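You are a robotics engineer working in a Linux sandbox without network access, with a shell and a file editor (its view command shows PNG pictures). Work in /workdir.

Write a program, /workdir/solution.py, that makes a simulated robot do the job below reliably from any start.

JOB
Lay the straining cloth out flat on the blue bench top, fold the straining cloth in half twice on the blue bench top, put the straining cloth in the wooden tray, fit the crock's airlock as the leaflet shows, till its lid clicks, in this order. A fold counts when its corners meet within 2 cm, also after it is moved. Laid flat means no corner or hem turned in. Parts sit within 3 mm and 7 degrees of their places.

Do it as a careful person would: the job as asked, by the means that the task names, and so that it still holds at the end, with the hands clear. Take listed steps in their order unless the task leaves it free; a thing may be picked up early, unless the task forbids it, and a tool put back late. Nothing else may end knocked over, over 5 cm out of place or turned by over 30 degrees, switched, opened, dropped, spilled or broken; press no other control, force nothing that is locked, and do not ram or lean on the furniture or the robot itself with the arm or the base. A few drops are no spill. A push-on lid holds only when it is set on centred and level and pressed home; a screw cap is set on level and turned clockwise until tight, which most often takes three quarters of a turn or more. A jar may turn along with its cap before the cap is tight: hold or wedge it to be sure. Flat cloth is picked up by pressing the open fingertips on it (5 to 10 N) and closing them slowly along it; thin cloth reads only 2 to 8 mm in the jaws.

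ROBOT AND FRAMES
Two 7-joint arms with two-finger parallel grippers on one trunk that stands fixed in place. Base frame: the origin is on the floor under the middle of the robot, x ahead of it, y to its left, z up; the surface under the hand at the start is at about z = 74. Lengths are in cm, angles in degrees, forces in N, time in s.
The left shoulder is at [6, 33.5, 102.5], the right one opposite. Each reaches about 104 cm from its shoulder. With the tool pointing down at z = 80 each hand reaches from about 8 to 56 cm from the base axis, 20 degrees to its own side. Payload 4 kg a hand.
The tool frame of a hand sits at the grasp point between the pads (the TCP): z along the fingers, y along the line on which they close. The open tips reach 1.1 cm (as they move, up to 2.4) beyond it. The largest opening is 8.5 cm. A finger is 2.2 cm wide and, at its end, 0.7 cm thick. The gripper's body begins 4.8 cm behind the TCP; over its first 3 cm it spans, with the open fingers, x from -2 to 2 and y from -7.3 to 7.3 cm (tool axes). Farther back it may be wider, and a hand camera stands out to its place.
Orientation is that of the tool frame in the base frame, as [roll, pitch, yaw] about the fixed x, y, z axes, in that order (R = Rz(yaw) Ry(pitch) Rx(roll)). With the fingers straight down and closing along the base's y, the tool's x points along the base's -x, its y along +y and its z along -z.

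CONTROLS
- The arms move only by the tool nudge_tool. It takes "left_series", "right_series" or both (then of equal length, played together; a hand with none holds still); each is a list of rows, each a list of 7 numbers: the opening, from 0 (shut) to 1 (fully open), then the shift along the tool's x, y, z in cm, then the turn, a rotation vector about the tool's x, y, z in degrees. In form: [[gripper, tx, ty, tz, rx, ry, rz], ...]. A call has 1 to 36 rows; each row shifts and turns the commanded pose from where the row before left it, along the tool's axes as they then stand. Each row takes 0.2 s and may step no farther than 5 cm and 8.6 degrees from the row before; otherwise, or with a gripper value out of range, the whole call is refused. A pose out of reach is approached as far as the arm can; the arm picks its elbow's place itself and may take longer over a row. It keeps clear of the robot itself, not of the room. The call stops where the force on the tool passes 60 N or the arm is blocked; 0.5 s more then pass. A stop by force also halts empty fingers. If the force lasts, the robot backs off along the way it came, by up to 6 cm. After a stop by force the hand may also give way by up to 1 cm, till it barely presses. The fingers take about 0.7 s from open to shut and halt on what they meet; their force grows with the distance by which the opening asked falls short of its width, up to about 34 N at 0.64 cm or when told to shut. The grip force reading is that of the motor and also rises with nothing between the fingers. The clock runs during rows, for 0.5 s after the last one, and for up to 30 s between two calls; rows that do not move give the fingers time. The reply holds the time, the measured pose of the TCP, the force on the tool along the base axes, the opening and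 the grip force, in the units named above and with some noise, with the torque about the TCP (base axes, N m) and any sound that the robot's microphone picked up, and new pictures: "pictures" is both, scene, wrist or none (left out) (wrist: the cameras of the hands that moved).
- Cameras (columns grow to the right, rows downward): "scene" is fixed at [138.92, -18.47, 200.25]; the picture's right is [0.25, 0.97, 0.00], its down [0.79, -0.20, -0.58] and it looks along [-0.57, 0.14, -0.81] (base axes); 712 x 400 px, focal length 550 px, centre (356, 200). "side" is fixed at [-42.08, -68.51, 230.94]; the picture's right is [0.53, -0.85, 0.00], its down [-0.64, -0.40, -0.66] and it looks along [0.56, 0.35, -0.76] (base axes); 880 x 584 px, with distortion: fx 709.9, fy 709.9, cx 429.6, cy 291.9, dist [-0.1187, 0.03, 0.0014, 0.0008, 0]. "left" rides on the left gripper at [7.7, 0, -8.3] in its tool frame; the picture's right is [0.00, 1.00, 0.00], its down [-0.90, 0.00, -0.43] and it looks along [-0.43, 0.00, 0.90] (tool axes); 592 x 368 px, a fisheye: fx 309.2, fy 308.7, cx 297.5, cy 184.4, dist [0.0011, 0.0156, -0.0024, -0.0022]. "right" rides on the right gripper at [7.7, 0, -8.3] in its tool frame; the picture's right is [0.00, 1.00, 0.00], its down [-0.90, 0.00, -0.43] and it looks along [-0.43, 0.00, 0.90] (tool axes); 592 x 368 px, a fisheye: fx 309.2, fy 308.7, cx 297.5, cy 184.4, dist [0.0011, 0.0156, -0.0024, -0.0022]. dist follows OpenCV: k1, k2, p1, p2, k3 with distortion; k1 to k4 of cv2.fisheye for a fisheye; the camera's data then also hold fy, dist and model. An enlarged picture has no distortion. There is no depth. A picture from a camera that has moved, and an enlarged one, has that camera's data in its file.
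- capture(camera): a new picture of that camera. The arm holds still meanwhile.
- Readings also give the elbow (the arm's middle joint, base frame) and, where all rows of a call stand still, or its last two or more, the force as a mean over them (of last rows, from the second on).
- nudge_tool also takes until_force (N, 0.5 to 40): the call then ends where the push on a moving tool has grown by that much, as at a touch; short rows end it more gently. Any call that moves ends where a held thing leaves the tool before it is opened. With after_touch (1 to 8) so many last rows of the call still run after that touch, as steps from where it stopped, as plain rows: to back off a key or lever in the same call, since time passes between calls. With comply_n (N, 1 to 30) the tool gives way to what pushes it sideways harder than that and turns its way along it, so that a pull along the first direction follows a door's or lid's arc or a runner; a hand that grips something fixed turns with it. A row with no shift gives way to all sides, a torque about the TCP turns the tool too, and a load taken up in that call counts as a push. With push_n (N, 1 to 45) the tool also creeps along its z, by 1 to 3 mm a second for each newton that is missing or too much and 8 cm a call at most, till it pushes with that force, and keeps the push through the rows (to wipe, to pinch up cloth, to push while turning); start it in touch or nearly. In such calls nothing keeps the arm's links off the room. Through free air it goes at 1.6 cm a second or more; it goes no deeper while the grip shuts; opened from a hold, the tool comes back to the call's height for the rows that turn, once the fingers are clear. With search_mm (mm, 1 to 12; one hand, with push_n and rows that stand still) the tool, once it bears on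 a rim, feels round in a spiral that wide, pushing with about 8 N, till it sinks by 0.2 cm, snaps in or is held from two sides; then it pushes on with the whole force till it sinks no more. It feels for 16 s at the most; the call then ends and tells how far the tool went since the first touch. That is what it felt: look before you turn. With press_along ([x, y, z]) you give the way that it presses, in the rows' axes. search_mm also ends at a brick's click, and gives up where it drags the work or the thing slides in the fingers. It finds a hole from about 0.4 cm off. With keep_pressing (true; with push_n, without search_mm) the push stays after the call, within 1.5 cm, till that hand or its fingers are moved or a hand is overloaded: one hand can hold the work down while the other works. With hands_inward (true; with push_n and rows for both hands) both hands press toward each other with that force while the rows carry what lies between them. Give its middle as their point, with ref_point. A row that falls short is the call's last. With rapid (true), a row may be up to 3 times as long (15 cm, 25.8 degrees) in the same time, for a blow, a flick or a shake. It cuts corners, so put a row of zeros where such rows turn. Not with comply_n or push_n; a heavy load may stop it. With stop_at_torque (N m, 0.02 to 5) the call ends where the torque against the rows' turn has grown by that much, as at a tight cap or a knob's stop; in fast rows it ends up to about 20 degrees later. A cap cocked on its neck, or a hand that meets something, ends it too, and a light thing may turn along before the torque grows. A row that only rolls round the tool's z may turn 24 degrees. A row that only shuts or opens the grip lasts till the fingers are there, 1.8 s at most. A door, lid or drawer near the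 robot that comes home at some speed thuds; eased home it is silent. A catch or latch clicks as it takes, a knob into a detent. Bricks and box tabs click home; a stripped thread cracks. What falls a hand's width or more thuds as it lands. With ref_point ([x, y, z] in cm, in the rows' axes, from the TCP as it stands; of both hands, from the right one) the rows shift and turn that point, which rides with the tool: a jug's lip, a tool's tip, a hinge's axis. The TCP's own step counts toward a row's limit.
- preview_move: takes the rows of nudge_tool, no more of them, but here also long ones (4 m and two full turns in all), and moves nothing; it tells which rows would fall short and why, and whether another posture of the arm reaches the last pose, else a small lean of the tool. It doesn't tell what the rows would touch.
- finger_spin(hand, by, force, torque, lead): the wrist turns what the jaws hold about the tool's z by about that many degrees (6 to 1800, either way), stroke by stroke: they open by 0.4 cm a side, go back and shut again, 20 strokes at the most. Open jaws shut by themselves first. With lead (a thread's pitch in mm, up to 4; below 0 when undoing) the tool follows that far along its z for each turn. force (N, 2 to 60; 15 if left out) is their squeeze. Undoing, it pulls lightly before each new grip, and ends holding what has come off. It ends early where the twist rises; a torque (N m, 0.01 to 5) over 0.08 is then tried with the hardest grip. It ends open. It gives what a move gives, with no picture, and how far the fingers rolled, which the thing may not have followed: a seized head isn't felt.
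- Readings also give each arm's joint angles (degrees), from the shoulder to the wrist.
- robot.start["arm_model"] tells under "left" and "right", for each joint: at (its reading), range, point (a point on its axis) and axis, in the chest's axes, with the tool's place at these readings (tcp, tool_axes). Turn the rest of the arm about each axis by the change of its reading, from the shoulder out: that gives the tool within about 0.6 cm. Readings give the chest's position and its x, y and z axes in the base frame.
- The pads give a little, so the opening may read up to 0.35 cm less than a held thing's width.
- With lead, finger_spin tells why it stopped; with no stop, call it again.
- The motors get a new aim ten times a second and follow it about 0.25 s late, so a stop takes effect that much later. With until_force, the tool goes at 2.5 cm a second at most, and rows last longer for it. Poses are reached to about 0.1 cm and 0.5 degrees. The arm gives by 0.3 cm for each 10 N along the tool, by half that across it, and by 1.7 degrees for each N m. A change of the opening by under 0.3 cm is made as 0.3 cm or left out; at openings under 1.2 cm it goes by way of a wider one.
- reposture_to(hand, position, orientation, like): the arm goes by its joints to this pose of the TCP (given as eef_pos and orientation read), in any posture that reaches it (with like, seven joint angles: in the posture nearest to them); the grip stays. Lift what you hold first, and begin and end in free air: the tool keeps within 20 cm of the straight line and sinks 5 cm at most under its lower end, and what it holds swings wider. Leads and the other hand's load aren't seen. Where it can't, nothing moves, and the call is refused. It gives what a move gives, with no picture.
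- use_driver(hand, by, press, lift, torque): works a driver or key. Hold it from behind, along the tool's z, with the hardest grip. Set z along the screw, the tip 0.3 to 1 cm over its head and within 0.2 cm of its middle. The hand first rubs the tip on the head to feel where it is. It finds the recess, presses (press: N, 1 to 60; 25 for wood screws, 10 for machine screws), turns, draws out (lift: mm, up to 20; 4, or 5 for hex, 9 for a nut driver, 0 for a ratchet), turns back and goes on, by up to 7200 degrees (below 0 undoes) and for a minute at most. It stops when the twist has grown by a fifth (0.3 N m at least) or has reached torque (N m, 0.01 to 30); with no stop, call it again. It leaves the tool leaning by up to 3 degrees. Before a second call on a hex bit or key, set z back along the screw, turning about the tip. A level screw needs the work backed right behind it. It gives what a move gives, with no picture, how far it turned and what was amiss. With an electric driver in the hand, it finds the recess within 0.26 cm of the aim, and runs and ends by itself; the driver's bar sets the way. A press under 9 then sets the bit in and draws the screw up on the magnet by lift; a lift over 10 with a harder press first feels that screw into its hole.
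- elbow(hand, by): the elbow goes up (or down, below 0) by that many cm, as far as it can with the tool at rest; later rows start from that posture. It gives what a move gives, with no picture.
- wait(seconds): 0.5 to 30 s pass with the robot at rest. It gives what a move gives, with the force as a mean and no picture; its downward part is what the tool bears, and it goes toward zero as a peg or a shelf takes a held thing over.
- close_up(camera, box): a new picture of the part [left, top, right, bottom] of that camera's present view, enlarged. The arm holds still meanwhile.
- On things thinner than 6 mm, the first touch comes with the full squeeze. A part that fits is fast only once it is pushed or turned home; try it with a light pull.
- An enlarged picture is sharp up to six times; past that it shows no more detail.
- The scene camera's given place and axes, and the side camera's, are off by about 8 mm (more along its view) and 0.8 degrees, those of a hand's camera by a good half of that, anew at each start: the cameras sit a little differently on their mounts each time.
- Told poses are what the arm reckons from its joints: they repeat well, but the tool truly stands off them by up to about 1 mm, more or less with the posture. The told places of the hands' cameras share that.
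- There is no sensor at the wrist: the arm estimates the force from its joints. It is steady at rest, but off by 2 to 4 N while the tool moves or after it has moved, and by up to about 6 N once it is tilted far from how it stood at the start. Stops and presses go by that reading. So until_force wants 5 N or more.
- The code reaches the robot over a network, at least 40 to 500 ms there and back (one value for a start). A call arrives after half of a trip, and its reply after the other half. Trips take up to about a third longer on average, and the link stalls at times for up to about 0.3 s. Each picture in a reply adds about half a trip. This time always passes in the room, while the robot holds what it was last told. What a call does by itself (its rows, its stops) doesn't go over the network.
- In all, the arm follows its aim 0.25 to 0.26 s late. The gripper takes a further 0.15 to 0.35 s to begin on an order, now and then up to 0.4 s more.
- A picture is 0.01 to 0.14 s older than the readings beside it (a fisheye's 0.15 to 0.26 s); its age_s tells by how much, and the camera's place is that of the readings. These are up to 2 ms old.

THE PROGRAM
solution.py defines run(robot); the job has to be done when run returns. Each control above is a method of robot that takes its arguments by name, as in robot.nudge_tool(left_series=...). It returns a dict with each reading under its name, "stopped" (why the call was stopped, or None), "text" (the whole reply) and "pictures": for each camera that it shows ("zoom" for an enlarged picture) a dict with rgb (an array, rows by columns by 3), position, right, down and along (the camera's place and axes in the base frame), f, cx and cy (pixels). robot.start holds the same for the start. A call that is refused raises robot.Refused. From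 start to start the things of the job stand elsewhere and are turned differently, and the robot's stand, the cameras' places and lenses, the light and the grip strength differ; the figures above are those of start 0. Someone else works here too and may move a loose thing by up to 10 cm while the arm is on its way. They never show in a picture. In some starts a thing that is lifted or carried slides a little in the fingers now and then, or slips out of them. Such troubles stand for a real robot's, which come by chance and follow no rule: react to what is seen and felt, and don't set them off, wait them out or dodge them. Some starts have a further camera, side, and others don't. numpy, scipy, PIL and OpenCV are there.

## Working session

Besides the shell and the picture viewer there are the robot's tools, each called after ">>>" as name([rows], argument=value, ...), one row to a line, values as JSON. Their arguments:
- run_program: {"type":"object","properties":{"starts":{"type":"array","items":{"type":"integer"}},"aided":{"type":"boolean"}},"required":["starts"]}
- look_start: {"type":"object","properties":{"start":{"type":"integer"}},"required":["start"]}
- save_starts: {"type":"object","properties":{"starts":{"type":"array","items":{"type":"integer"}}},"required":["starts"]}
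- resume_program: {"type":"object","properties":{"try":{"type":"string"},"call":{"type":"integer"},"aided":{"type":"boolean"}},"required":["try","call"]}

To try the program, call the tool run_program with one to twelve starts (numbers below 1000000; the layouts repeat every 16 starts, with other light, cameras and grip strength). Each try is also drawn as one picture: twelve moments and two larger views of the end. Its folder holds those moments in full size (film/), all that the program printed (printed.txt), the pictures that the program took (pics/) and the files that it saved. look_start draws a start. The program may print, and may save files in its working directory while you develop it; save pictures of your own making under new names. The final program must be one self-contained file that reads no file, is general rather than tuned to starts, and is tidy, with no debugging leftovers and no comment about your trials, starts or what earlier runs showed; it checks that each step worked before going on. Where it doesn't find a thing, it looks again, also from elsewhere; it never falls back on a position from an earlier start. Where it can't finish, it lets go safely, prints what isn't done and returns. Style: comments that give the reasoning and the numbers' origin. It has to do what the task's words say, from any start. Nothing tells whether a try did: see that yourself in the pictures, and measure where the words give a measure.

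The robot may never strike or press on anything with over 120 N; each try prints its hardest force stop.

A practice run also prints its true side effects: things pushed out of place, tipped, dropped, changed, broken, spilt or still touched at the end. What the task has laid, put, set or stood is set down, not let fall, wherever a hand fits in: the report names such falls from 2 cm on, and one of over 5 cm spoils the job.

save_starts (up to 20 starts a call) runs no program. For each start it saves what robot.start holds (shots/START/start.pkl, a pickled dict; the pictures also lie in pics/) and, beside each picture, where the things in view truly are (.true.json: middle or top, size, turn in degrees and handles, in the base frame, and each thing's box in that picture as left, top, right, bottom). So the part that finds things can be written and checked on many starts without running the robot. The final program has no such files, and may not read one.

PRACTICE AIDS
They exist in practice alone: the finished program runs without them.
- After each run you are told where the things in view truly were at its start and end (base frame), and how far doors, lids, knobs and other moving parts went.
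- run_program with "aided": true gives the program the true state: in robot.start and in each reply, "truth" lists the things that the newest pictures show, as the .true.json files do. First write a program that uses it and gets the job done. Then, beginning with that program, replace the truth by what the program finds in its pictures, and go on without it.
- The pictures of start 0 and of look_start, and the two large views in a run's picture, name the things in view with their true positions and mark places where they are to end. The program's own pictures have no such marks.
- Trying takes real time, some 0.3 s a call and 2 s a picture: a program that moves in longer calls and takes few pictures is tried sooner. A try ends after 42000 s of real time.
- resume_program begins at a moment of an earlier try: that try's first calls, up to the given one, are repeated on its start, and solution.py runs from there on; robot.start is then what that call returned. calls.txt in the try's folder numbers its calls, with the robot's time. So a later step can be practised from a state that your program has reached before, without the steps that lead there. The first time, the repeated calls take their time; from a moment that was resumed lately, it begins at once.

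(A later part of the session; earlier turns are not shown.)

```bash
cd /workdir; cat dev/lib3.py dev/e9.py
```

```text
REC=[]
def rec(tag,r):
    REC.append((tag,r)); pickle.dump(REC,open('rec.pkl','wb')); return r
def hand(az,lean=0): return down(az+180,-lean)
def shoulder(h): return np.array([6,33.5*SIDE[h],102.5])
def span(h,tip,R): return np.linalg.norm(np.array(tip)-33.35*R[:,2]-shoulder(h))
def fit(h,tip,R,lo=29,hi=68):
    """R leaned toward/away from the shoulder as little as reach needs"""
    d=span(h,tip,R)
    if lo<=d<=hi: return R
    u=np.array(tip)-shoulder(h); u[2]=0; ax=np.cross(unit(u),[0,0,1])*(1 if d>hi else -1)
    for t in range(1,80):
        Q=Rot.from_rotvec(ax*math.radians(t)).as_matrix()@R
        if lo<=span(h,tip,Q)<=hi: break
    return Q
def lean_for(h,tip,az,pref=0,lo=29,hi=68.5):
    for t in sorted(range(-45,75),key=lambda t:abs(t-pref)):
        if lo<=span(h,tip,hand(az,t))<=hi: return t
    return None
def at(tip,R,g=None,gap=0):
    """waypoint with the middle of the tips over tip[:2], lowest edge at tip[2]"""
    p=np.array(tip,float)-R[:,2]*tip_len(gap); p[2]+=1.1*abs(R[2,0])+(gap/2+0.7)*abs(R[2,1]); return (p,R,g)
def tip_of(b,h):
    p,R=b.cmd[h]; return p+R[:,2]*2.4
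def cam_pose(pos,az,lean=25.5):
    R=hand(az,lean); return (np.array(pos,float)-R@[7.7,0,-8.3],R,1)
def az_of(R): return ang(-np.cross(R[:,1],[0,0,1]))
def unwind(b):
    plan={}
    for h in H2:
        s=np.sign(b.last[h+'_joint angles'][6])*SIDE[h]; p0=b.cmd[h][0]; p1=np.array([45,30*SIDE[h],110.])
        plan[h]=[(p0+(p1-p0)*k,hand(180+s*180*k,0),1) for k in (1/3,2/3,1)]
    b.go(plan,turn=8.5)
PARK={'left':([40,33,108],hand(0,10),None),'right':([40,-38,108],hand(0,10),None)}
def up(b,h,z):
    p=b.cmd[h][0].copy(); p[2]=max(p[2],z); return (p,None,None)
FIX={h:np.zeros(6) for h in H2}
def zoomed(b,h,P,half,tag):
    r=rec(tag,zoom_at(b,h,P,half)); return corrected(r['pictures']['zoom'],FIX[h]),r
def look_cloth(b,c,tag,half=27,ht=55):
    b.go({'left':[up(b,'left',95),PARK['left']],'right':[up(b,'right',95),cam_pose([c[0]-ht/5,c[1],74+ht],0)]},step=4.9,turn=8.5)
    pic,r=zoomed(b,'right',[c[0],c[1],74],half,tag); t=cloth(r)
    log('LOOK',tag,'t',b.last['time'],t['own_corners'],'top',t['top_z'],'open',t['lies_open'])
    return pic,np.array(t['own_corners']),t
def survey(b,T):
    pics={h:[] for h in H2}
    for n,(az,z,lean) in enumerate(((0,122,25),(80,122,25),(80,111,10),(-80,111,10),(-80,122,25))):
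        b.go({h:([cam_pose([52,21*SIDE[h],115],0,10)] if n==3 else [])+[cam_pose([52,21*SIDE[h],z],az,lean),(None,None,None)] for h in H2},step=4.9,turn=8.5)
        for h in H2:
            r=rec('cal%d'%n+h,b.r.capture(camera=h)); T.update(truth(r)); pics[h].append(r['pictures'][h])
    for h in H2:
        FIX[h],n,m,X=calibrate(pics[h],(58,21*SIDE[h])); log('CAL',h,FIX[h].round(2),n,m)
def hands_apart(pa,pb):
    A,B=[hand_balls(g) for _,_,g in (pa,pb)]
    P=pa[0]+A[:,:3]@pa[1].T; Q=pb[0]+B[:,:3]@pb[1].T
    return (np.linalg.norm(P[:,None]-Q[None],axis=2)-A[:,3][:,None]-B[:,3][None]).min()
def sites(h,M,m,tip,gap,obst):
    tip,out=tip
    gx=np.arange(-6,6.01,0.3); C=tip+np.stack(np.meshgrid(gx,gx),-1).reshape(-1,2); res=[]
    for az in range(-90,91,15):
        u=dirv(az); v=dirv(az+90)
        foot=np.array([a*u+s*(gap/2+0.6)*v for s in(1,-1) for a in(-0.7,0,0.7)]+[k*v for k in(-1,0,1)])
        ok=M.at(m,C[:,None]+foot[None]).min(1)>0
        if not ok.any(): continue
        d=np.linalg.norm(C-tip,axis=1)+99*~ok; c=C[d.argmin()]
        for lean in (-15,0,15,25,35):
            R=hand(az,lean); p=tcp_for(c,R,gap,74); dd=span(h,np.r_[c,74],R)
            cost=d.min()+1.0*abs(v@out)+0.02*abs(lean-10)+0.004*abs(az)+3*max(0,dd-68.5)+3*max(0,29-dd)+2*max(0,1.5-clearance(p,R,gap,obst))
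            res.append((cost,c,az,lean,(p,R,gap)))
    return sorted(res,key=lambda q:q[0])
def pick_pair(L,Rr):
    return min(((a[0]+c[0]+2*max(0,4-hands_apart(a[4],c[4])),a,c) for a in L[:25] for c in Rr[:25]),key=lambda q:q[0])
RNG=np.random.default_rng(0)
def stroke(b,hs,g0,g1,shift,push,rows):
    """open or close from g0 to g1 in timed rows, pressing on the bench"""
    pa=[float(x) for x in unit(np.mean([b.cmd[h][1].T@[0,0,-1] for h in hs],0))]; plan={}
    for h in hs:
        p,R=b.cmd[h]; w=[(None,None,None,4)]; sh=np.r_[shift[h],0] if shift else R[:,0]*[0.1,0.1,0]
        for k in np.arange(1,rows+1)/rows:
            g=g0+(g1-g0)*k; w.append((p+sh*k-R[:,2]*(tip_len(g)-tip_len(g0)),None,g/8.5))
        plan[h]=w+[(w[-1][0]+R[:,0]*[0.02,0.02,0],None,None,2)]
    b.path(plan,push_n=push,press_along=pa)
def gaps(b,hs): return ' '.join('%s=%.2f/%d'%(h[0],b.last[h+'_finger_gap'],b.last[h+'_gripper_force']) for h in hs)
def grab(b,spots,gap,inward,anchor=None,tag='',need=0.07,push=7,grow=0.8):
    todo=dict(spots); z0=84
    for n in range(4):
        g=gap/8.5; style=int(RNG.integers(2))
        b.go({h:[(tcp_for(xy,R,gap,z0),R,g),(tcp_for(xy,R,gap,76.5),R,g)] for h,(xy,R) in todo.items()},step=4.5,turn=8.5)
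        b.path({h:[(tcp_for(xy,R,gap,74.4+need/2),R,g)] for h,(xy,R) in todo.items()},step=1.1); t0=b.last['time']
        g1=1.3 if style else 0
        stroke(b,todo,gap,g1,anchor and {h:anchor[h]*(gap-g1)/2 for h in todo},push,int(gap*1.6)); s1=gaps(b,todo); plan={}
        for h in todo:
            p=b.cmd[h][0]+[0,0,0.04*push-0.05]; gg=b.last[h+'_finger_gap']; weak=not style and b.last[h+'_gripper_force']<15
            plan[h]=[(p,None,(gg+0.5)/8.5 if weak else None),(None,None,None),(None,None,0),(None,None,0,2)]
        b.path(plan); s2=gaps(b,todo)
        log('PINCH',tag,n,'style',style,'gap0 %.1f'%gap,'push',push,'|',s1,'|',s2,'dt',round(b.last['time']-t0,1))
        todo={h:(xy+inward[h]*0.6,R) for h,(xy,R) in todo.items() if b.last[h+'_finger_gap']<need}
        if not todo: return True
        if n==3: break
        if need>0.1: stroke(b,todo,0.5,gap,None,4,int(gap*1.2))
        gap=min(8.4,gap+grow); z0=77; push=min(10,push+1)
        b.path({h:[(b.cmd[h][0]+[0,0,2],None,None)] for h in todo})
    return False
def unpinch(b,hs,gap,out):
    stroke(b,hs,0.4,gap,out and {h:out[h]*gap/2 for h in hs},4,int(gap*1.4))
    b.path({h:[(b.cmd[h][0]+[0,0,1],None,None),(b.cmd[h][0]+[0,0,10],None,None)] for h in hs})
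def holding(b,hs=H2): return all(b.last[h+'_finger_gap']>0.06 for h in hs)
def let_go(b,hs,gap=3.0,out=None):
    plan={}
    for h in hs:
        p=b.cmd[h][0]; o=np.r_[out[h],0] if out else np.zeros(3)
        plan[h]=[(p+o*gap/2,None,gap/8.5,3),(None,None,None,1),(p+o*gap/2+[0,0,2],None,None,2),(p+o*gap/2+[0,0,10],None,None)]
    b.path(plan)
def slide(b,spots,moves,push=5,gap=0):
    b.go({h:[at(np.r_[xy,82],R,gap/8.5,gap),at(np.r_[xy,74.7],R,gap/8.5,gap)] for h,(xy,R) in spots.items()},step=4.5,turn=8.5,tol=0.5)
    pa=[float(x) for x in unit(np.mean([R.T@[0,0,-1] for _,R in spots.values()],0))]
    b.path({h:[(None,None,None,5),(b.cmd[h][0]+np.r_[moves[h],0],None,None,3),(None,None,None,1)] for h in spots},step=1,push_n=push,press_along=pa); st(b,'slid',spots)
    for h,(xy,R) in spots.items(): b.cmd[h]=(b.cmd[h][0],R)
    b.path({h:[(b.cmd[h][0]+[0,0,1],None,None),(b.cmd[h][0]+[0,0,10],None,None)] for h in spots})
def lay_curve(L,drag=3):
    """(distance from the end, height) of the held edge"""
    return [(L+3+drag,L+2),(L-3+drag,L-3),(L*0.5+drag,L*0.58),(5+drag/2,5),(2,1.5),(0,0.35)]
def near_far(C):
    hems=[(0,1,3,2),(3,2,0,1)]
    i,j,k,l=min(hems,key=lambda q:C[q[0],0]+C[q[1],0])
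    if C[i,1]<C[j,1]: i,j,k,l=j,i,l,k
    return i,j,k,l
def cloth_job(b,T,idx):
    c=np.array(T['straining cloth']['centre']); k=np.array(T['cider crock']['centre']); tr=T['wooden tray_top']; X=idx%3
    yb=T['blue bench top_top']['top'][1]; edge=T['blue bench top_top']['top'][0]-34
    obst=[(t['centre'][0],t['centre'][1],t['size'][0]/2+(2 if t['tilt']>45 else 0),t['foot_top_z'][1]) for n,t in T.items() if 'foot_top_z' in t and 'tray' not in n and 'leaf' not in n]
    yl=min(y-r-(7.5 if top>80 else 4.5) for x,y,r,top in obst); yc=min(yl-CW/2,-5)
    obst=[o for o in obst if o[3]<88]+[(k[0],k[1],5.75,85),(k[0],k[1],3.5,87),(k[0],k[1],2,89.2)]
    a=wrap(tr['yaw']*4)/4; tc=np.array(tr['top'][:2]); ext=13.5*(abs(math.sin(math.radians(a)))+abs(math.cos(math.radians(a))))
    log('edge',edge,'yc',yc,'tray left',tc[1]+ext,'need',yc-CW/2-5)
    if tc[1]+ext>yc-CW/2-5:
        t2=np.array([max(tc[0],edge+16),max(yb-62+14,min(tc[1],yc-CW/2-6-13.5))])
        G=lambda tc,a,z:(np.r_[tc-dirv(a)*13.1,z],hand(a-90,0))
        b.go({'right':[(*G(tc,a,92),0.5),(*G(tc,a,77.6),0.5)]},turn=8.5)
        b.path({'right':[(None,None,0),(None,None,0,1),(*G(t2,0,77.7),0,10),(None,None,0.4),(*G(t2,0,92),0.4)]},step=2.5); st(b,'tray',['right']); tc=t2; a=0
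    AZ={h:0 for h in H2}
    def P(h,x,w,z,pref=10):
        tip=[x,yc+SIDE[h]*w/2,74+z]
        for t in sorted(range(-30,80),key=lambda t:abs(t-pref)):
            R=Rot.from_euler('y',-t,degrees=True).as_matrix()@hand(AZ[h],0)
            if 30<span(h,tip,R)<67: return at(tip,R)
        return at(tip,fit(h,tip,hand(0,50)))
    def width(): return np.linalg.norm((tip_of(b,'left')-tip_of(b,'right'))[:2])
    def abandon():
        log('LOST',gaps(b,H2)); w=min(width(),30)
        b.go({h:[P(h,edge+22,w,max(10,tip_of(b,h)[2]-74)),P(h,edge+22,w,10),P(h,edge+18,w,3)] for h in H2},step=3); let_go(b,H2)
    flat=False
    for n in range(6):
        pic,C,t=look_cloth(b,c if n==0 else [edge+22,yc],'pass%d'%n,20 if n==0 else 28,40 if n==0 else 55); c=np.array(t['centre'])
        M=Map(pic,c,30,75 if t['lies_open']<0.5 else 74.15); m,red=cloth_mask(M,c,edge-3); H=hems(M,m,red); area=m.sum()/100/CW/CL
        log(' SEEN %.2f'%area,*['L%.1f '%L+' '.join('(%.1f|%.1f)'%(blemish(e),np.linalg.norm(C[:,:2]-e[3],axis=1).min()) for e in E) for L,E in H])
        dd=[np.linalg.norm(C[i,:2]-C[j,:2]) for i,j in ((0,1),(3,2),(0,3),(1,2))]
        if t['lies_open']>=0.95 and min(dd[:2])>32.3 and min(dd[2:])>36.5: flat=True; break
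        if n==5: break
        L,E=max(H,key=lambda q:q[0]-sum(blemish(e) for e in q[1])*(area>0.5)); far=E[0][0][0]+E[1][0][0]>2*c[0] or area<0.5
        U=int(RNG.integers(3)>0); shake=int(RNG.integers(2)); gap=4.0; anchor=None; AZ={h:0 for h in H2}; out={h:np.array([0,SIDE[h]]) for h in H2}
        if area<0.5:
            cost,*two=pick_pair(*[sites(h,M,m,e[:2],4,obst) for h,e in zip(H2,E)]); spots={h:(q[1],q[4][1]) for h,q in zip(H2,two)}; inw={h:unit(c[:2]-spots[h][0]) for h in H2}; U=0
        else:
            spots={}; inw={}
            for h,(e,u,nn,corner) in zip(H2,E):
                ax=-unit(u+nn); v=np.array([-ax[1],ax[0]]); foot=np.array([-ax*(gap/2+0.7)+k*v for k in (-0.9,0,0.9)])
                xy=next((corner+ax*s for s in np.arange(gap/2+1.5,8,0.2) if M.at(m,corner+ax*s+foot).min()>0),corner+ax*5)
                az=wrap(2*(ang(ax)-90))/2; opts=[]
                for le in range(-20,50,5):
                    R=hand(az,le); d=span(h,np.r_[xy,74],R); opts.append((abs(le-15)*0.05+3*max(0,d-68.5,29-d)+2*max(0,1.5-clearance(tcp_for(xy,R,gap,74),R,gap,obst)),le))
                spots[h]=(xy,hand(az,min(opts)[1])); inw[h]=ax; AZ[h]=(-45 if far else 45)*SIDE[h]; out[h]=unit([1 if far else -1,SIDE[h]])
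            anchor=inw
        log(' PASS far',far,'U',U,'shake',shake)
        b.go({h:[(tcp_for(xy,R,4,93),fit(h,np.r_[xy,93],R),0.5)] for h,(xy,R) in spots.items()},step=4.9,turn=8.5)
        if not grab(b,spots,gap,inw,anchor,'heap' if area<0.5 else 'corner'): let_go(b,H2); continue
        w=min(max(width(),18),26); x0=np.mean([tip_of(b,h)[0] for h in H2]); xh=edge+10 if far else edge+40
        b.go({h:[(b.cmd[h][0]+[0,0,5],None,None),P(h,(x0+xh)/2,w,25),P(h,xh,w,39)] for h in H2},tol=0.8,turn=8.5)
        if not holding(b): abandon(); continue
        b.path({h:[(b.cmd[h][0]+[0,SIDE[h]*(33-w)/2,0],None,None)] for h in H2},step=0.5,until_force=6); w=abs(tip_of(b,'left')[1]-tip_of(b,'right')[1])-0.8
        log(' taut',round(w,1),gaps(b,H2))
        if not holding(b): abandon(); continue
        if shake:
            b.go({h:[P(h,xh,w,40)] for h in H2},tol=0.8)
            b.path({h:[(b.cmd[h][0]+[dx,0,dz],None,None) for dx,dz in ((-4,0),(0,0),(-4,0),(0,0),(-4,0),(0,0))]+[(None,None,None,3)] for h in H2},step=4.9)
        if far:
            xe=edge+38.5; b.go({h:[P(h,edge-4,w,38),P(h,edge-4,w,14)] for h in H2},step=3.5,tol=0.8)
            if not holding(b): b.go({h:[P(h,edge-4,w,38)] for h in H2}); abandon(); continue
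            b.path({h:[P(h,edge+3,w,4.5),P(h,xe-1,w,4),P(h,xe,w,2.5),P(h,xe,w,0.4)] for h in H2},step=2.5)
        else:
            xe=edge+5.5; b.go({h:[P(h,xe+41,w,39),(None,None,None,2)] for h in H2},tol=0.8,step=2.5)
            b.path({h:[P(h,xe+s,w,z,0) for s,z in ((35,33),(20,21),(7,8),(1,4),(0,2.5),(0,0.4))] for h in H2},step=2.5)
        log(' laid',gaps(b,H2))
        if U: unpinch(b,H2,gap+0.6,out)
        else: let_go(b,H2,3.4,out)
    log('FLAT',flat,n,b.elb-yb-62)
    if t['lies_open']<0.88: return
    for q in range(4):
        if C[q,2]>75.0:
            inn=unit(c[:2]-C[q,:2]); xy=C[q,:2]-inn*0.2; h='left' if xy[1]>c[1] else 'right'; R=fit(h,np.r_[xy,74],hand(0,0))
            b.go({h:[at(np.r_[xy+inn*4,84],R,0),at(np.r_[xy+inn*4,74.7],R,0)]},step=4.9,turn=8.5); b.path({h:[at(np.r_[xy,74.6],R,0),at(np.r_[xy,74.2],R,0)]},step=1.5)
            b.path({h:[(None,None,None,7)]},push_n=8,press_along=[float(x) for x in R.T@[0,0,-1]]); b.path({h:[(b.cmd[h][0]+[0,0,12],None,None)]})
            pic,C2,t=look_cloth(b,[edge+22,yc],'iron'); log('IRON',C[q],C2[q]); C=C2; break
    i,j,k,l=near_far(C); spots={}; inw={}
    mids={'left':(C[i,:2]+C[k,:2])/2,'right':(C[j,:2]+C[l,:2])/2}; lat=unit(mids['left']-mids['right']); gap=4.4
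    for h in H2:
        inw[h]=-lat*SIDE[h]; xy=mids[h]+inw[h]*1.4; az=ang(inw[h]); spots[h]=(xy,hand(az,lean_for(h,np.r_[xy,74],az,0,hi=70) or 0))
    b.go({h:[(tcp_for(xy,R,4,93),fit(h,np.r_[xy,93],R),0.5)] for h,(xy,R) in spots.items()},step=4.9,turn=8.5)
    if not grab(b,spots,gap,inw,None,'mid1'): return
    w=width(); x0=tip_of(b,'left')[0]
    def Q(h,x,z): tip=[x,yc+SIDE[h]*w/2,74+z]; return at(tip,fit(h,tip,hand(-90*SIDE[h],0)))
    cur=lay_curve(19.3); xend=edge+4
    b.go({h:[Q(h,x0,10),Q(h,x0,cur[0][1]),Q(h,xend+cur[0][0],cur[0][1]),(None,None,None,2)] for h in H2},step=2.5,tol=0.8)
    b.path({h:[Q(h,xend+s,z) for s,z in cur[1:]] for h in H2},step=2); log(' laid',gaps(b,H2)); let_go(b,H2,2.0)
    pic,C,t=look_cloth(b,[edge+14,yc],'fold1',22,44); log('FOLD1',np.round(C[0]-C[3],1),np.round(C[1]-C[2],1))
    if max(np.linalg.norm(C[0]-C[3]),np.linalg.norm(C[1]-C[2]))>6: return
    lp,rp=((0,3),(1,2)) if C[0,1]>C[1,1] else ((1,2),(0,3))
    A=(C[lp[0],:2]+C[lp[1],:2])/2; B=(C[rp[0],:2]+C[rp[1],:2])/2; lat=unit(A-B); fw=np.array([lat[1],-lat[0]])
    hem=(A+B)/2; short=min((C[q,:2]-hem)@fw for q in range(4))
    spots={'left':(hem-fw*17.3,hand(ang(-fw),-10)),'right':(hem+fw*(short-1.5),hand(ang(fw),0))}; inw={'left':fw*0.3,'right':-fw*0.3}
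    for h,pref in (('left',-12),('right',0)):
        xy,R=spots[h]; spots[h]=(xy,hand(az_of(R),lean_for(h,np.r_[xy,74],az_of(R),pref,hi=70) or 0))
    b.go({'left':[([40,20,100],hand(-90,0),0.5),(tcp_for(spots['left'][0]+[0,12],spots['left'][1],4,90),spots['left'][1],0.5)],'right':[(tcp_for(*spots['right'],4,z),spots['right'][1],0.5) for z in (95,88)]},step=4.9,turn=8.5)
    grab(b,spots,float(RNG.choice([5.2,6.6])),inw,None,'mid2',need=0.36,push=int(RNG.choice([6,9])))
    t0={h:tip_of(b,h) for h in H2}; cur=lay_curve(17.2,2); roll=Rot.from_rotvec(np.r_[fw,0]*-20,degrees=True).as_matrix()
    def S(h,y,z): tip=np.r_[t0[h][:2]+lat*y,74+z]; return at(tip,fit(h,tip,(roll if h=='left' else np.eye(3))@spots[h][1],hi=69.5))
    b.go({h:[(b.cmd[h][0]+[0,0,3],None,None),S(h,0,9),S(h,-2,cur[0][1]),S(h,12-cur[0][0],cur[0][1]),(None,None,None,2)] for h in H2},step=2.5,tol=0.8); log(' hang2',gaps(b,H2)); cl(b,' hanging')
    b.path({h:[S(h,12-s,z+0.2) for s,z in cur[1:]] for h in H2},step=2); log(' laid',gaps(b,H2)); let_go(b,H2,2.2)
    b.go({'left':[([40,20,100],hand(-90,0),0.5)]},step=4.9,turn=8.5)
    pic,C,t=look_cloth(b,[edge+14,yc+3],'fold2',16,32)
    spread=lambda C:np.linalg.norm(C[:,None]-C[None],axis=2).max()
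    log('FOLD2',round(spread(C),1),np.round(C-C.mean(0),1).tolist(),t['corners'])
    if spread(C)>8: return
    K=np.mean(t['corners'],0)[:2]; gap=7.0; h='right'
    xy=K+lat*(3.8 if X==2 else 0); ax=fw if X==0 else lat; R=hand(ang(ax)-90,0)
    grab(b,{h:(xy,R)},gap,{h:np.zeros(2)},None,'carry%d'%X,need=0.7,push=9)
    U=lambda p,z,R:at(np.r_[p,74+z],fit(h,np.r_[p,74+z],R)); R2=Rot.from_euler('z',a-ang(fw),degrees=True).as_matrix()@R
    if X<2:
        b.go({h:[U(xy,3,R),U(xy,13,R),U(tc,13,R2)]},step=2.5); log(' carry',gaps(b,[h])); cl(b,' hanging')
        b.path({h:[U(tc,1.0,R2)]},step=1.5); cl(b,' held')
    else:
        end=tc+dirv(a+90)*3.8
        b.go({h:[U(xy,3,R),U(xy-lat*4,18,R),U(end-dirv(a+90)*17,18,R2)]},step=2.5); log(' carry',gaps(b,[h])); cl(b,' hanging')
        b.path({h:[U(end-dirv(a+90)*17,14,R2),U(end-dirv(a+90)*8,8,R2),U(end,4,R2),U(end,1.0,R2)]},step=2); cl(b,' held')
    unpinch(b,[h],7,None)
    pic,C,t=look_cloth(b,tc,'tray',16,32); log('TRAY',round(spread(C),1),np.round(C-C.mean(0),1).tolist(),t['corners'],t['top_z'])
```

```bash
cd /workdir; cat dev/face.py dev/x2.py dev/x1.py dev/x0.py dev/air.py dev/main.py mk.sh mont.py kin.py
```

```text
def side(h,alpha,theta,roll=0):
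    """fingers point alpha from +x toward the other hand, theta below level; roll 0: camera far side, -90: below, -180: near side"""
    s=-SIDE[h]; a=math.radians(alpha*s); t=math.radians(theta)
    z=np.array([math.cos(a)*math.cos(t),math.sin(a)*math.cos(t),-math.sin(t)]); far=s*np.array([math.sin(a),-math.cos(a),0]); top=np.array([math.cos(a)*math.sin(t),math.sin(a)*math.sin(t),math.cos(t)])
    x=far*math.cos(math.radians(roll))+top*math.sin(math.radians(roll)); return np.c_[x,np.cross(z,x),z]
def tipw(tip,R,g=None): return (np.array(tip,float)-2.4*R[:,2],R,g)
def lower(R): return -R[:,1]*np.sign(R[2,1])
def joints(b,tag,hs=H2): log('  J',tag,*[(h[0],np.round(b.last[h+'_joint angles']).astype(int).tolist()) for h in hs])
def carry_flat(b,pts,c0,c1,turn,push=4,az0=None):
    """press at pts and move rigidly: c0 -> c1, turned by turn"""
    def pose(h,k,z):
        Z=Rot.from_euler('z',turn*k,degrees=True).as_matrix(); xy=c0+(c1-c0)*k+Z[:2,:2]@(pts[h]-c0)
        return at(np.r_[xy,z],fit(h,np.r_[xy,z],Z@hand(-turn/2 if az0 is None else az0,0)),0)
    b.go({h:[up(b,h,88),pose(h,0,88),pose(h,0,76.5)] for h in pts},step=4.9,turn=8.5); b.path({h:[pose(h,0,74.6)] for h in pts},step=1)
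    pa=[float(x) for x in unit(np.mean([b.cmd[h][1].T@[0,0,-1] for h in pts],0))]; n=max(1,int(abs(turn)/10))
    b.path({h:[(None,None,None,5)]+[pose(h,k,74.6) for k in np.arange(1,n+1)/n]+[(None,None,None,1)] for h in pts},step=1.5,turn=5,push_n=push,press_along=pa); st(b,'slid',pts)
    b.path({h:[(b.cmd[h][0]+[0,0,1],None,None),(b.cmd[h][0]+[0,0,10],None,None)] for h in pts})
def face_ways(h,xy,alpha,theta):
    R=side(h,alpha,theta); o=np.array([0,SIDE[h],0]); tip=np.r_[xy,74.2]; far=np.array([max(48,xy[0]+6),xy[1]+SIDE[h]*4,90])
    return [tipw([58,xy[1]+SIDE[h]*14,95],side(h,90,60),1),tipw([55,xy[1]+SIDE[h]*4,92],side(h,90,27),1),tipw(far,R,1),tipw(tip+o*3+[-0.6,0,7],R,1),tipw(tip+o*3+[-0.6,0,-0.6],R,1)],[tipw(tip-o*1.2+[0,0,-0.6],R,1),tipw(tip-o*0.6+[0,0,-0.3],R,0.6),tipw(tip,R,0.35),(None,None,0.15),(None,None,0,3)]
def face_grasp(b,spots,alpha=80,theta=27):
    W={h:face_ways(h,xy,alpha,theta) for h,xy in spots.items()}
    ok=b.go({h:[up(b,h,92)]+W[h][0] for h in spots},step=4.5,turn=8,tol=0.4); joints(b,'pre',spots)
    if not ok: return False
    b.path({h:W[h][1][:1]+[(None,None,None,1)] for h in spots},step=1.5); peek(b,np.r_[np.mean(list(spots.values()),0),75],16,'in')
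    b.path({h:W[h][1][1:] for h in spots},step=1.5); st(b,'faced',spots); firm(b,spots); return True
ARC=[(-0.96,0.25),(-0.7,0.58),(-0.35,0.85),(0,0.97),(0.35,0.85),(0.7,0.55),(0.92,0.28),(1,0.13)]
def fold_ways(h,p0,p1,alpha=80,theta=27,end=52):
    c=(p0+p1)/2; r=(p1-p0)/2; n=len(ARC); w=[]
    for i,(u,v) in enumerate(ARC):
        k=(i+1)/n; w.append(tipw(np.r_[c+r*u,74.2+v*np.linalg.norm(r)],side(h,alpha+(180-2*alpha)*k,theta+(end-theta)*max(0,2*k-1),-180*min(1,k*1.1))))
    return w+[tipw(np.r_[p1,75.0],w[-1][1])]
def face_release(b,hs):
    plan={}
    for h in hs:
        p,R=b.cmd[h]; o=-unit(R[:,2]*[1,1,0]); q=p-lower(R)*1.0
        plan[h]=[(q,None,2.0/8.5,3),(None,None,None,2),(q+o*3+[0,0,0.4],None,None,4),(q+o*5+[0,0,3],None,None),(q+o*5+[0,0,12],None,None)]
    b.path(plan)
def upright(b):
    plan={}
    for h in H2:
        t=tip_of(b,h); plan[h]=[tipw([t[0],t[1]+SIDE[h]*3,92],side(h,90,65,-90)),tipw([t[0]-5,t[1]+SIDE[h]*8,96],side(h,90,80,0))]
    b.go(plan,step=4.5,turn=8.5); joints(b,'upright')
def run(robot):
    b=Bot(robot); C=np.array(cloth(robot.start)['own_corners']); edge=38; y0=-17; OV=3.3
    c0=np.array([50,C[:,1].mean()]); b.go({h:[up(b,h,92)] for h in H2})
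    carry_flat(b,{h:c0+[0,12*SIDE[h]] for h in H2},c0,np.array([edge-OV+17.2,y0]),90)
    pic,C,t=look_cloth(b,[edge+14,y0],'turned',24,44); K=np.array(t['corners']); log(t)
    near=C[C[:,0].argsort()[:2]].mean(0); far=C[C[:,0].argsort()[2:]].mean(0); lat=unit((far-near)[:2])@[[0,1],[-1,0]]
    spots={'left':np.array([edge-1.65,near[1]-3.0]),'right':np.array([edge-1.65,near[1]-19.1+3.0])}
    if not face_grasp(b,spots): return
    peek(b,[edge,y0,75],16,'grasped'); pull=np.array([-3,0]); u=unit((far-near)[:2])
    s=edge-1.65-near[0]; ends={h:spots[h]+pull+u*(34.4-2*s-0.3) for h in H2}; log('s',s,ends)
    b.go({h:[(b.cmd[h][0]+[0,0,0.7],None,None),(b.cmd[h][0]+np.r_[pull,0.7],None,None)] for h in H2},step=1.5); peek(b,[edge+14,y0,75],22,'pulled'); joints(b,'pulled')
    W={h:fold_ways(h,spots[h]+pull,ends[h]) for h in H2}
    b.go({h:W[h][:4] for h in H2},step=2.5); peek(b,[edge+14,y0,80],22,'half'); joints(b,'half')
    b.go({h:W[h][4:] for h in H2},step=2); peek(b,[edge+20,y0,76],18,'down'); joints(b,'down'); st(b,'down')
    face_release(b,H2); peek(b,[edge+20,y0,76],18,'free'); upright(b)
    pic,C,t=look_cloth(b,[edge+20,y0],'fold2',16,32); log(t)
def run(robot):
    b=Bot(robot); C=np.array(cloth(robot.start)['own_corners']); ym=C[:,1].mean(); X=np.array([1.,0])
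    edge_pinch(b,'right',np.array([59.5,ym]),-X,90,3.6,0.8,0.2)
    tr=tip_of(b,'right'); Rr=Rot.from_euler('y',12,degrees=True).as_matrix()@hand(90,0)
    b.go({'right':[at(np.r_[tr[:2],80],hand(90,0))]},step=2); peek(b,np.r_[tr[:2],78],12,'lift')
    b.go({'right':[at(np.r_[tr[:2],74.3],Rr)]},step=2)
    edge_pinch(b,'left',np.array([40.3,ym]),X,-90,3.2,1.2,0.2)
    t0={h:tip_of(b,h) for h in H2}; RR={'right':Rr,'left':Rot.from_euler('y',-15,degrees=True).as_matrix()@hand(-90,15)}; cur=lay_curve(17.2,2)
    def S(h,y,z): return at(np.r_[t0[h][:2]+[0,y],74+z],RR[h])
    b.go({h:[(b.cmd[h][0]+[0,0,3],None,None),S(h,0,9),S(h,-2,cur[0][1]),S(h,12-cur[0][0],cur[0][1]),(None,None,None,2)] for h in H2},step=2.5,tol=0.8); peek(b,[50,ym-10,84],22,'hang')
    b.path({h:[S(h,12-s,z+0.2) for s,z in cur[1:]] for h in H2},step=2); peek(b,[50,ym+3,76],18,'held')
    let_go(b,H2,3.0,{'left':-X,'right':X})
    pic,C,t=look_cloth(b,[52,ym+3],'fold2',16,32)
SC={}
def peek(b,P,half,tag):
    if not SC: SC.update(b.r.capture(camera='scene')['pictures']['scene'])
    u,v=project(SC,P)[0]; s=half/np.linalg.norm(np.array(P)-SC['position'])*SC['f']
    r=b.r.close_up(camera='scene',box=[int(u-s),int(v-s*0.75),int(u+s),int(v+s*0.75)]); t=cloth(r)
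    cv2.imwrite('k%03d_%s.png'%(b.last['time'],tag),r['pictures']['zoom']['rgb'][:,:,::-1])
    if t: log('  ',tag,t['own_corners'],t['top_z'],gaps(b,H2)); return np.array(t['own_corners'])
def firm(b,hs):
    for n in range(3):
        weak=[h for h in hs if b.last[h+'_gripper_force']<18]
        if not weak: break
        b.path({h:[(None,None,max(0.33,b.last[h+'_finger_gap']+0.08)/8.5,3),(None,None,0,3)] for h in weak}); log('   firm',gaps(b,hs))
def edge_pinch(b,h,P,inw,az,bite,out,thick,push=8,look=True):
    gap=bite+out; g=gap/8.5; xy=P+inw*(bite-out)/2; R=Rot.from_rotvec(np.cross([0,0,1],np.r_[inw,0])*-thick/(gap+0.7)*-1).as_matrix()@hand(az,0)
    s=np.sign(R[:2,1]@inw)
    if R[2,1]*s<0: R=Rot.from_rotvec(np.cross([0,0,1],np.r_[inw,0])*-thick/(gap+0.7)).as_matrix()@hand(az,0)
    b.go({h:[up(b,h,88),(tcp_for(xy,R,gap,88),R,g),(tcp_for(xy,R,gap,76.5),R,g)]},step=4.9,turn=8.5)
    b.path({h:[(tcp_for(xy,R,gap,74.3+thick),R,g)]},step=1.1)
    stroke(b,[h],gap,0,{h:inw*gap/2},push,int(gap*2)); log('EDGE',gaps(b,[h]),b.last[h+'_eef_pos'],b.last[h+'_contact_force'],b.last['time'])
    if look: peek(b,np.r_[P,76],9,'shut')
    b.path({h:[(b.cmd[h][0]+[0,0,0.3],None,None)]}); firm(b,[h])
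PART={'ring':dict(name='green neck ring',r=2.75,h=1.1,rings=(2.75,1.98),low=1.0,sink=2.3),
 'bung':dict(name='rubber bung',r=1.75,h=2.8,rings=(1.75,0.52),low=1.25,sink=1.5),
 'cup':dict(name='airlock cup',r=1.7,h=6.4,rings=(1.7,1.4),low=3.0,sink=2.2),
 'float':dict(name='yellow float',r=0.9,h=4.0,rings=(0.9,),low=1.2,sink=2.6),
 'lid':dict(name='red airlock lid',r=2.05,h=2.2,rings=(2.05,),low=1.8,sink=0.8)}
def circle_fit(pic,c,radii,reach=0.8,dz=0.0):
    """centre and height of concentric circles near c"""
    th=np.arange(0,360,5); N=np.array([dirv(t) for t in th]); O=pic['position']; ppc=40
    M=Map(pic,c,max(radii)*1.15+reach+0.3,c[2],ppc); f=np.log(cv2.GaussianBlur(M.im.astype(np.float32),(0,0),1.0)+20)
    gi,gj=np.gradient(f,axis=(0,1)); S=np.dstack([(gi*gi).sum(2),(gi*gj).sum(2),(gj*gj).sum(2)]); S=S/(S[...,0]+S[...,2]+0.0004)[...,None]
    A=cv2.GaussianBlur(np.dstack([S[...,0]-S[...,2],2*S[...,1]]),(0,0),1.0); W=np.c_[N[:,0]**2-N[:,1]**2,2*N[:,0]*N[:,1]]
    def score(C,k):
        ij=M.ij(C[:,None]+np.concatenate([N*r*k for r in radii])[None]).astype(np.float32)
        return (cv2.remap(A,ij[...,1],ij[...,0],cv2.INTER_LINEAR)*np.tile(W,(len(radii),1))).sum(2).mean(1)
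    def grid(c,r,s): g=np.arange(-r,r+1e-6,s); return c+np.stack(np.meshgrid(g,g),-1).reshape(-1,2)
    best=None
    for z in (np.arange(-dz,dz+1e-6,0.1) if dz else [0]):
        k=(O[2]-c[2])/(O[2]-c[2]-z); C=grid(np.array(c[:2]),reach,0.04); s=score(C,k)
        C=grid(C[s.argmax()],0.04,0.01); s=score(C,k)
        if best is None or s.max()>best[0]: best=(s.max(),np.r_[O[:2]+(C[s.argmax()]-O[:2])/k,c[2]+z])
    return best[1],best[0]
def grip_pose(top,R,P):
    s=R[:,2].copy(); s[2]=0
    return at(np.array(top)+s*1.3-[0,0,P['low']],R,None,2*P['r'])[0]+[0,0,0]
def room(p,R,gap,obst,yb,edge):
    B=hand_balls(gap); Q=p+B[:,:3]@R.T
    return min(clearance(p,R,gap,obst),(yb+62-Q[:,1]-B[:,3]).min(),(edge+42+0.5*(Q[:,2]-74)-Q[:,0]-B[:,3]).min())
def strain(h,p,R):
    w=p-30.95*R[:,2]-shoulder(h); d=np.linalg.norm(w)
    return max(0,d-69,30-d)+0.2*max(0,abs(wrap(ang(w)-az_of(R)))-140)
def view_pose(P,R,dist,off=0):
    a=math.radians(25.5+off); return np.array(P)-R@(np.array([7.7,0,-8.3])+dist*np.array([-math.sin(a),0,math.cos(a)]))
def text(b): return ' / '.join(l[:300] for l in b.last['text'].split('\n') if not l.startswith(('left_','right_','time','chest')))
def air_job(b,T,idx):
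    h='left'; yb=T['blue bench top_top']['top'][1]; edge=T['blue bench top_top']['top'][0]-34
    b.go({'right':[PARK['right']],'left':[cam_pose([56,yb+34,122],0)]},step=4.9,turn=8.5)
    T.update(truth(rec('parts',b.r.capture(camera=h))))
    entry=89.2; seat=(1.8,1.45); zseat=89.2
    def tr(r,name):
        T.update(truth(r)); t=T[name]; return np.array(t['centre']),t
    for key,P in PART.items():
        c,t=np.array(T[P['name']]['centre']),T[P['name']]; k=np.array(T['cider crock']['centre']); lying=t['tilt']>45; w=2*P['r']; g=min(8.5,w+1.6)
        obst=[(q['centre'][0],q['centre'][1],q['size'][0]/2+(2 if q['tilt']>45 else 0),q['foot_top_z'][1]) for n,q in T.items() if 'foot_top_z' in q and n not in (P['name'],'cider crock','wooden tray','airlock leaflet')]+[(k[0],k[1],5.75,85),(k[0],k[1],3.5,87),(k[0],k[1],2,89.2)]
        top=np.r_[c[:2],74+P['h']]; end=np.r_[k[:2],entry+P['h']+1.5]; opts=[]
        if lying:
            Ms=[]
            b.go({h:[up(b,h,100),cam_pose([c[0]-2,c[1],102],0)]},step=4.9,turn=8.5); pic,r=zoomed(b,h,c,6,'lying')
            M=Map(pic,c,5,75.7,20); br,gr,f=chroma(M.im); lab,_=ndi.label(br<(np.median(br)+br[100,100])/2); Q=M.xy(np.argwhere((lab==lab[100,100])&(abs(gr-gr[100,100])<0.15)))
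            u=np.linalg.svd(Q-Q.mean(0),full_matrices=False)[2][0]; s=(Q-Q.mean(0))@u; u=u*np.sign(s.max()+s.min()); s=(Q-Q.mean(0))@u
            tip=Q.mean(0)+u*s.max(); log('LYING',ang(u),tip,s.max(),s.min(),t); top=np.r_[tip-u*6.4,75.7]
            for le in range(20,55,5):
                R=hand(ang(-u),-le); p=np.r_[tip-u*4.6,75.6]-R[:,2]*(tip_len(w)-0.7)
                for az2 in range(-60,61,20):
                    R2=hand(az2,90-le); opts.append((3*strain(h,p,R)+3*strain(h,end,R2)+2*max(0,1.5-room(p,R,g,obst,yb,edge))+0.02*abs(le-40)+0.01*abs(az2),R,R2,p,le,ang(-u)))
        else:
            for le in (0,10,15,20,25,30,35,40,-15,-20,-25,-30):
                ends=[]
                for az2 in range(-165,166,15):
                    R2=hand(az2,le); q=grip_pose(end,R2,P); ends.append((3*strain(h,q,R2)+2*max(0,1.5-room(q,R2,g,[],yb,edge))+0.004*abs(az2),az2))
                c2,az2=min(ends)
                for az in range(-120,121,15):
                    R=hand(az,le); p=grip_pose(top,R,P)
                    opts.append((c2+3*strain(h,p,R)+3*strain(h,p+[0,0,20],R)+2*max(0,1.5-room(p,R,g,obst,yb,edge))+0.03*abs(le-10)+0.5*(le<0)+0.003*abs(az-az2),R,hand(az2,le),p,le,az))
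        cost,R,R2,p,le,az=min(opts,key=lambda o:o[0]); log('PART',key,'cost %.1f'%cost,'lean',le,'az',az,'az2',round(az_of(R2)),'t',b.last['time'])
        way=lambda R0,R1:hand((az_of(R0)+az_of(R1))/2,15)
        hi=np.r_[p[:2],102]
        b.go({h:[up(b,h,102),((b.cmd[h][0]+hi)/2,way(b.cmd[h][1],R),g/8.5),(hi,fit(h,hi,R),None),(p+[0,0,9],R,None),(None,None,None)]},step=4.9,turn=8.5)
        if not lying:
            pic,r=zoomed(b,h,top,4.5,key+'_bench'); c,t=tr(r,P['name']); top=np.r_[c[:2],top[2]]; f,s=circle_fit(pic,top,P['rings']); f2,s2=circle_fit(pic,top,P['rings'],dz=0.6)
            log(' bench fit',(f-top).round(2),round(s,2),(f2-top).round(2),round(s2,2)); top=f; p=grip_pose(top,R,P)
        b.go({h:[(p+[0,0,4],R,None),(p,R,None)]},step=1.5,tol=0.3)
        b.path({h:[(None,None,(w+0.5)/8.5),(None,None,max(0,w-0.7)/8.5),(None,None,None,2)]}); log(' grip',gaps(b,[h]),b.last['left_contact_force'])
        p0,R0=b.pose(h); held=R0.T@(top-p0)
        axis=R0.T@(np.r_[-u,0] if lying else [0,0,1]); R2=Rot.align_vectors([[0,0,1]],[R2@axis])[0].as_matrix()@R2
        def place(top): return np.array(top)-R2@held
        zc=max(entry+P['h']+2.5,0); back=-np.r_[dirv(az_of(R2)),0]*(5 if abs(le)<=25 and not lying else 9)*(1 if le>=0 or lying else -0.0); look=place(np.r_[k[:2],zc])+back
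        hi=np.r_[p[:2],look[2]]
        b.go({h:[(p+[0,0,3],None,None),(hi,fit(h,hi,R),None),((hi+look)/2,Rot.from_rotvec(Rot.from_matrix(R2@R.T).as_rotvec()/2).as_matrix()@R if abs(az_of(R)-az_of(R2))<170 else way(R,R2),None),(look,R2,None),(None,None,None)]},step=3.5,turn=7,tol=0.3); log(' carried',gaps(b,[h]))
        p1,R1=b.pose(h); e=p1+R1@held; pic,r=zoomed(b,h,e,P['r']+1.5,key+'_held'); c,t=tr(r,P['name'])
        f,s=circle_fit(pic,e,P['rings'],dz=0.6); f0,s0=circle_fit(pic,e,P['rings']); log(' held fit',(f-e).round(2),round(s,2),(f0-e).round(2),round(s0,2),'true',(c-e).round(2),t['tilt'],t['foot_top_z'],'e',e.round(2))
        held=R1.T@(np.r_[f0[:2],e[2]]-p1)
        k=np.array(T['cider crock']['centre']); e=np.r_[k[:2],zseat]; pic,r=zoomed(b,h,e,4,key+'_seat'); k,t=tr(r,'cider crock'); e=np.r_[k[:2],zseat]
        f,s=circle_fit(pic,e,seat); f2,s2=circle_fit(pic,e,seat,dz=0.8); log(' seat fit',(f-e).round(2),round(s,2),(f2-e).round(2),round(s2,2))
        def sunk(): p,Rm=b.pose(h); return entry-((p+Rm@held)[2]-P['h'])
        b.go({h:[(place(np.r_[f[:2],zc]),None,None),(place(np.r_[f[:2],entry+P['h']+0.6]),None,None),(None,None,None)]},step=2,tol=0.3)
        p1,R1=b.pose(h); d=f[:2]-(p1+R1@held)[:2]; log(' aim off',d.round(2))
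        b.path({h:[(b.cmd[h][0]+np.r_[d,0],None,None),(b.cmd[h][0]+np.r_[d,-0.6-P['sink']-0.3],None,None)]},step=0.25,until_force=6)
        log(' down %.2f'%sunk(),b.last['left_contact_force'],gaps(b,[h]),text(b)); pa=[float(x) for x in R2.T@[0,0,-1]]
        if sunk()<0.25:
            b.path({h:[(None,None,None,5)]},push_n=10,search_mm=4,press_along=pa); log(' search %.2f'%sunk(),b.last['left_contact_force'],text(b))
        if key in ('bung','cup','lid'):
            for F in (12,22):
                b.path({h:[(None,None,None,7)]},push_n=F,press_along=pa); log(' push',F,'%.2f'%sunk(),b.last['left_contact_force'],text(b))
            b.path({h:[(b.pose(h)[0],None,None)]})
        pic,r=zoomed(b,h,np.r_[f[:2],entry],5,key+'_in'); c,t=tr(r,P['name']); log(' in',c,t['tilt'],t['foot_top_z'],T['cider crock']['centre'])
        b.path({h:[(None,None,(w+1.2)/8.5),(None,None,None,2),(b.cmd[h][0]-R2[:,2]*2+[0,0,2],None,None),(b.cmd[h][0]+[0,0,5]+back,None,None),(None,None,None)]},step=2)
        pic,r=zoomed(b,h,np.r_[f[:2],entry],5,key+'_set'); c,t=tr(r,P['name']); log(' set',c,t['tilt'],t['foot_top_z'],T['cider crock']['centre'])
        if key in ('bung','cup','lid') and t['tilt']<15:
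            R3=R2 if not lying and le>=0 else fit(h,np.r_[c[:2],98],hand(az_of(R2) if le>=0 else 0,10)); zt=t['foot_top_z'][1]
            b.go({h:[(b.cmd[h][0]+[0,0,2],R3,0),(tcp_for(c[:2],R3,0,zt+2),R3,0),(tcp_for(c[:2],R3,0,zt+0.3),R3,0)]},step=3,tol=0.3)
            for F in (10,25,40,45):
                b.path({h:[(None,None,None,8)]},push_n=F,press_along=[float(x) for x in R3.T@[0,0,-1]]); log(' press',F,'tip z %.2f'%(b.pose(h)[0][2]+2.4*R3[2,2]-1.1*abs(R3[2,0])),b.last['left_contact_force'],text(b))
            b.path({h:[(b.cmd[h][0]+[0,0,3],None,1),(b.cmd[h][0]+[-5,0,5],None,1),(None,None,None)]},step=2)
            pic,r=zoomed(b,h,np.r_[f[:2],entry],5,key+'_pressed'); c,t=tr(r,P['name']); log(' pressed',c,t['tilt'],t['foot_top_z'],T['cider crock']['centre'])
        if np.linalg.norm(c[:2]-np.array(T['cider crock']['centre'][:2]))>1: log('FAILED',key); return
        if key=='bung': entry=zseat=t['foot_top_z'][1]; seat=P['rings']
        if key=='cup': entry=t['foot_top_z'][1]; zseat=entry-0.6; seat=P['rings']
        if key=='float': entry=zseat
    log('END',b.last['time'],b.elb-yb-62)
def run(robot):
    global RNG
    b=Bot(robot); T=truth(robot.start)
    c=np.array(T['straining cloth']['centre']); RNG=np.random.default_rng(int(c[0]*10+c[1]*77)%1000)
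    unwind(b); survey(b,T)
    k=np.array(T['cider crock']['centre']); idx=int(np.argmin(np.linalg.norm(np.array(CROCKS)-k[:2],axis=1))); log('layout',idx,b.last['time'])
    (air_job if idx in (2,7,9,13) else cloth_job)(b,T,idx)
cat dev/base.py dev/lib2.py dev/cal.py dev/sheet.py dev/lib3.py dev/e9.py dev/air.py dev/main.py > solution.py
import sys, cv2, numpy as np
def mont(files, cols, out, scale=1.0, labels=None):
    ims=[cv2.imread(f) if isinstance(f,str) else f for f in files]
    ims=[cv2.resize(i,None,fx=scale,fy=scale,interpolation=cv2.INTER_AREA if scale<1 else cv2.INTER_CUBIC) for i in ims]
    h=max(i.shape[0] for i in ims); w=max(i.shape[1] for i in ims)
    rows=(len(ims)+cols-1)//cols
    M=np.zeros((rows*h,cols*w,3),np.uint8)
    for k,i in enumerate(ims):
        i=i.copy()
        lab=labels[k] if labels else (files[k].split('/')[-1] if isinstance(files[k],str) else str(k))
        cv2.putText(i,str(lab),(4,16),0,0.5,(0,255,255),1)
        M[k//cols*h:k//cols*h+i.shape[0],k%cols*w:k%cols*w+i.shape[1]]=i
    cv2.imwrite(out,M)
if __name__=='__main__':
    mont(sys.argv[4:],int(sys.argv[2]),sys.argv[1],float(sys.argv[3]))
import pickle,numpy as np,math
from scipy.spatial.transform import Rotation as Rot
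D=pickle.load(open('/workdir/shots/0/start.pkl','rb'))
def fk(h,q):
    m=D['arm_model'][h]; R=np.eye(3); t=np.array(D['chest position'],float); P=[];A=[]
    for a,p,dq in zip(m['axis'],m['point'],np.array(q)-m['at']):
        a=np.array(a);p=np.array(p); P.append(R@p+t); A.append(R@a)
        Q=Rot.from_rotvec(a*math.radians(dq)).as_matrix(); t=t+R@(p-Q@p); R=R@Q
    return R@m['tcp']+t,R@np.array(m['tool_axes']).T,np.array(P),np.array(A)
def ik(h,q,p,R,n=25):
    q=np.array(q,float)
    for i in range(n):
        p0,R0,P,A=fk(h,q); e=np.r_[p-p0,20*Rot.from_matrix(R@R0.T).as_rotvec()]
        J=np.r_[np.cross(A,p0-P).T,20*A.T]; Ji=J.T@np.linalg.inv(J@J.T+0.5*np.eye(6))
        g=np.r_[np.cross(A[:3],P[3]-P[:3])[:,2],0,0,0,0]*0.004
        dq=Ji@e+(np.eye(7)-Ji@J)@g; q=q+np.degrees(dq)*min(1,0.3/np.abs(dq).max())
    return q,np.linalg.norm(e)
def side(h,alpha,theta,roll):
    """fingers point alpha from +x toward the other hand, theta below level; roll 0: camera far side, 90: on top, 180: near side"""
    s=1 if h=='right' else -1; a=math.radians(alpha*s); t=math.radians(theta)
    z=np.array([math.cos(a)*math.cos(t),math.sin(a)*math.cos(t),-math.sin(t)]); far=s*np.array([math.sin(a),-math.cos(a),0]); top=np.array([math.cos(a)*math.sin(t),math.sin(a)*math.sin(t),math.cos(t)])
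    x=far*math.cos(math.radians(roll))+top*math.sin(math.radians(roll)); return np.c_[x,np.cross(z,x),z]
if __name__=='__main__':
    np.set_printoptions(precision=0,suppress=True,linewidth=200)
    import json
    c=json.load(open('start0/pics/000_side.json'))
    import cv2
    def ray(u,v,z):
        n=cv2.undistortPoints(np.array([[[u,v]]],float),np.array([[709.9,0,429.6],[0,709.9,291.9],[0,0,1]]),np.array([-0.1187,0.03,0.0014,0.0008,0]))[0,0]
        d=np.array(c['right'])*n[0]+np.array(c['down'])*n[1]+np.array(c['along']); o=np.array(c['position']); return o+d*(z-o[2])/d[2]
    for uv in ((268,515),(128,428),(487,541),(190,392),(410,555)): print(uv,ray(*uv,74))
    for h in ('left','right'):
      sg=1 if h=='left' else -1
      for edge in (33,43):
        for y0 in (-10,-20):
          for al,th in ((70,15),(70,30),(55,30)):
            for r0,r1 in ((180,0),(0,-180)):
                q=[0,20,0,90,0,70,0]; q,e=ik(h,q,np.array([45,sg*25,100.]),side(h,90,90,0),60)
                p=np.array([edge-2,y0+sg*9,75.])
                for k in np.linspace(0,1,8): q,e=ik(h,q,np.array([45,sg*25,100.])*(1-k)+p*k,side(h,90+(al-90)*k,90+(th-90)*k,r0*k),8)
                q1,e1=ik(h,q,p,side(h,al,th,r0),30); P=fk(h,q1)[2]; q=q1
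                for k in np.linspace(0,1,10): q,e=ik(h,q,p+[25*k,0,15*math.sin(math.pi*k)],side(h,al+(90-al)*k,th+(50-th)*k,r0+(r1-r0)*k),8)
                print(h[0],edge,y0,al,th,r0,q1,'wrist',P[5],'elbow',P[3],'->',q)
```

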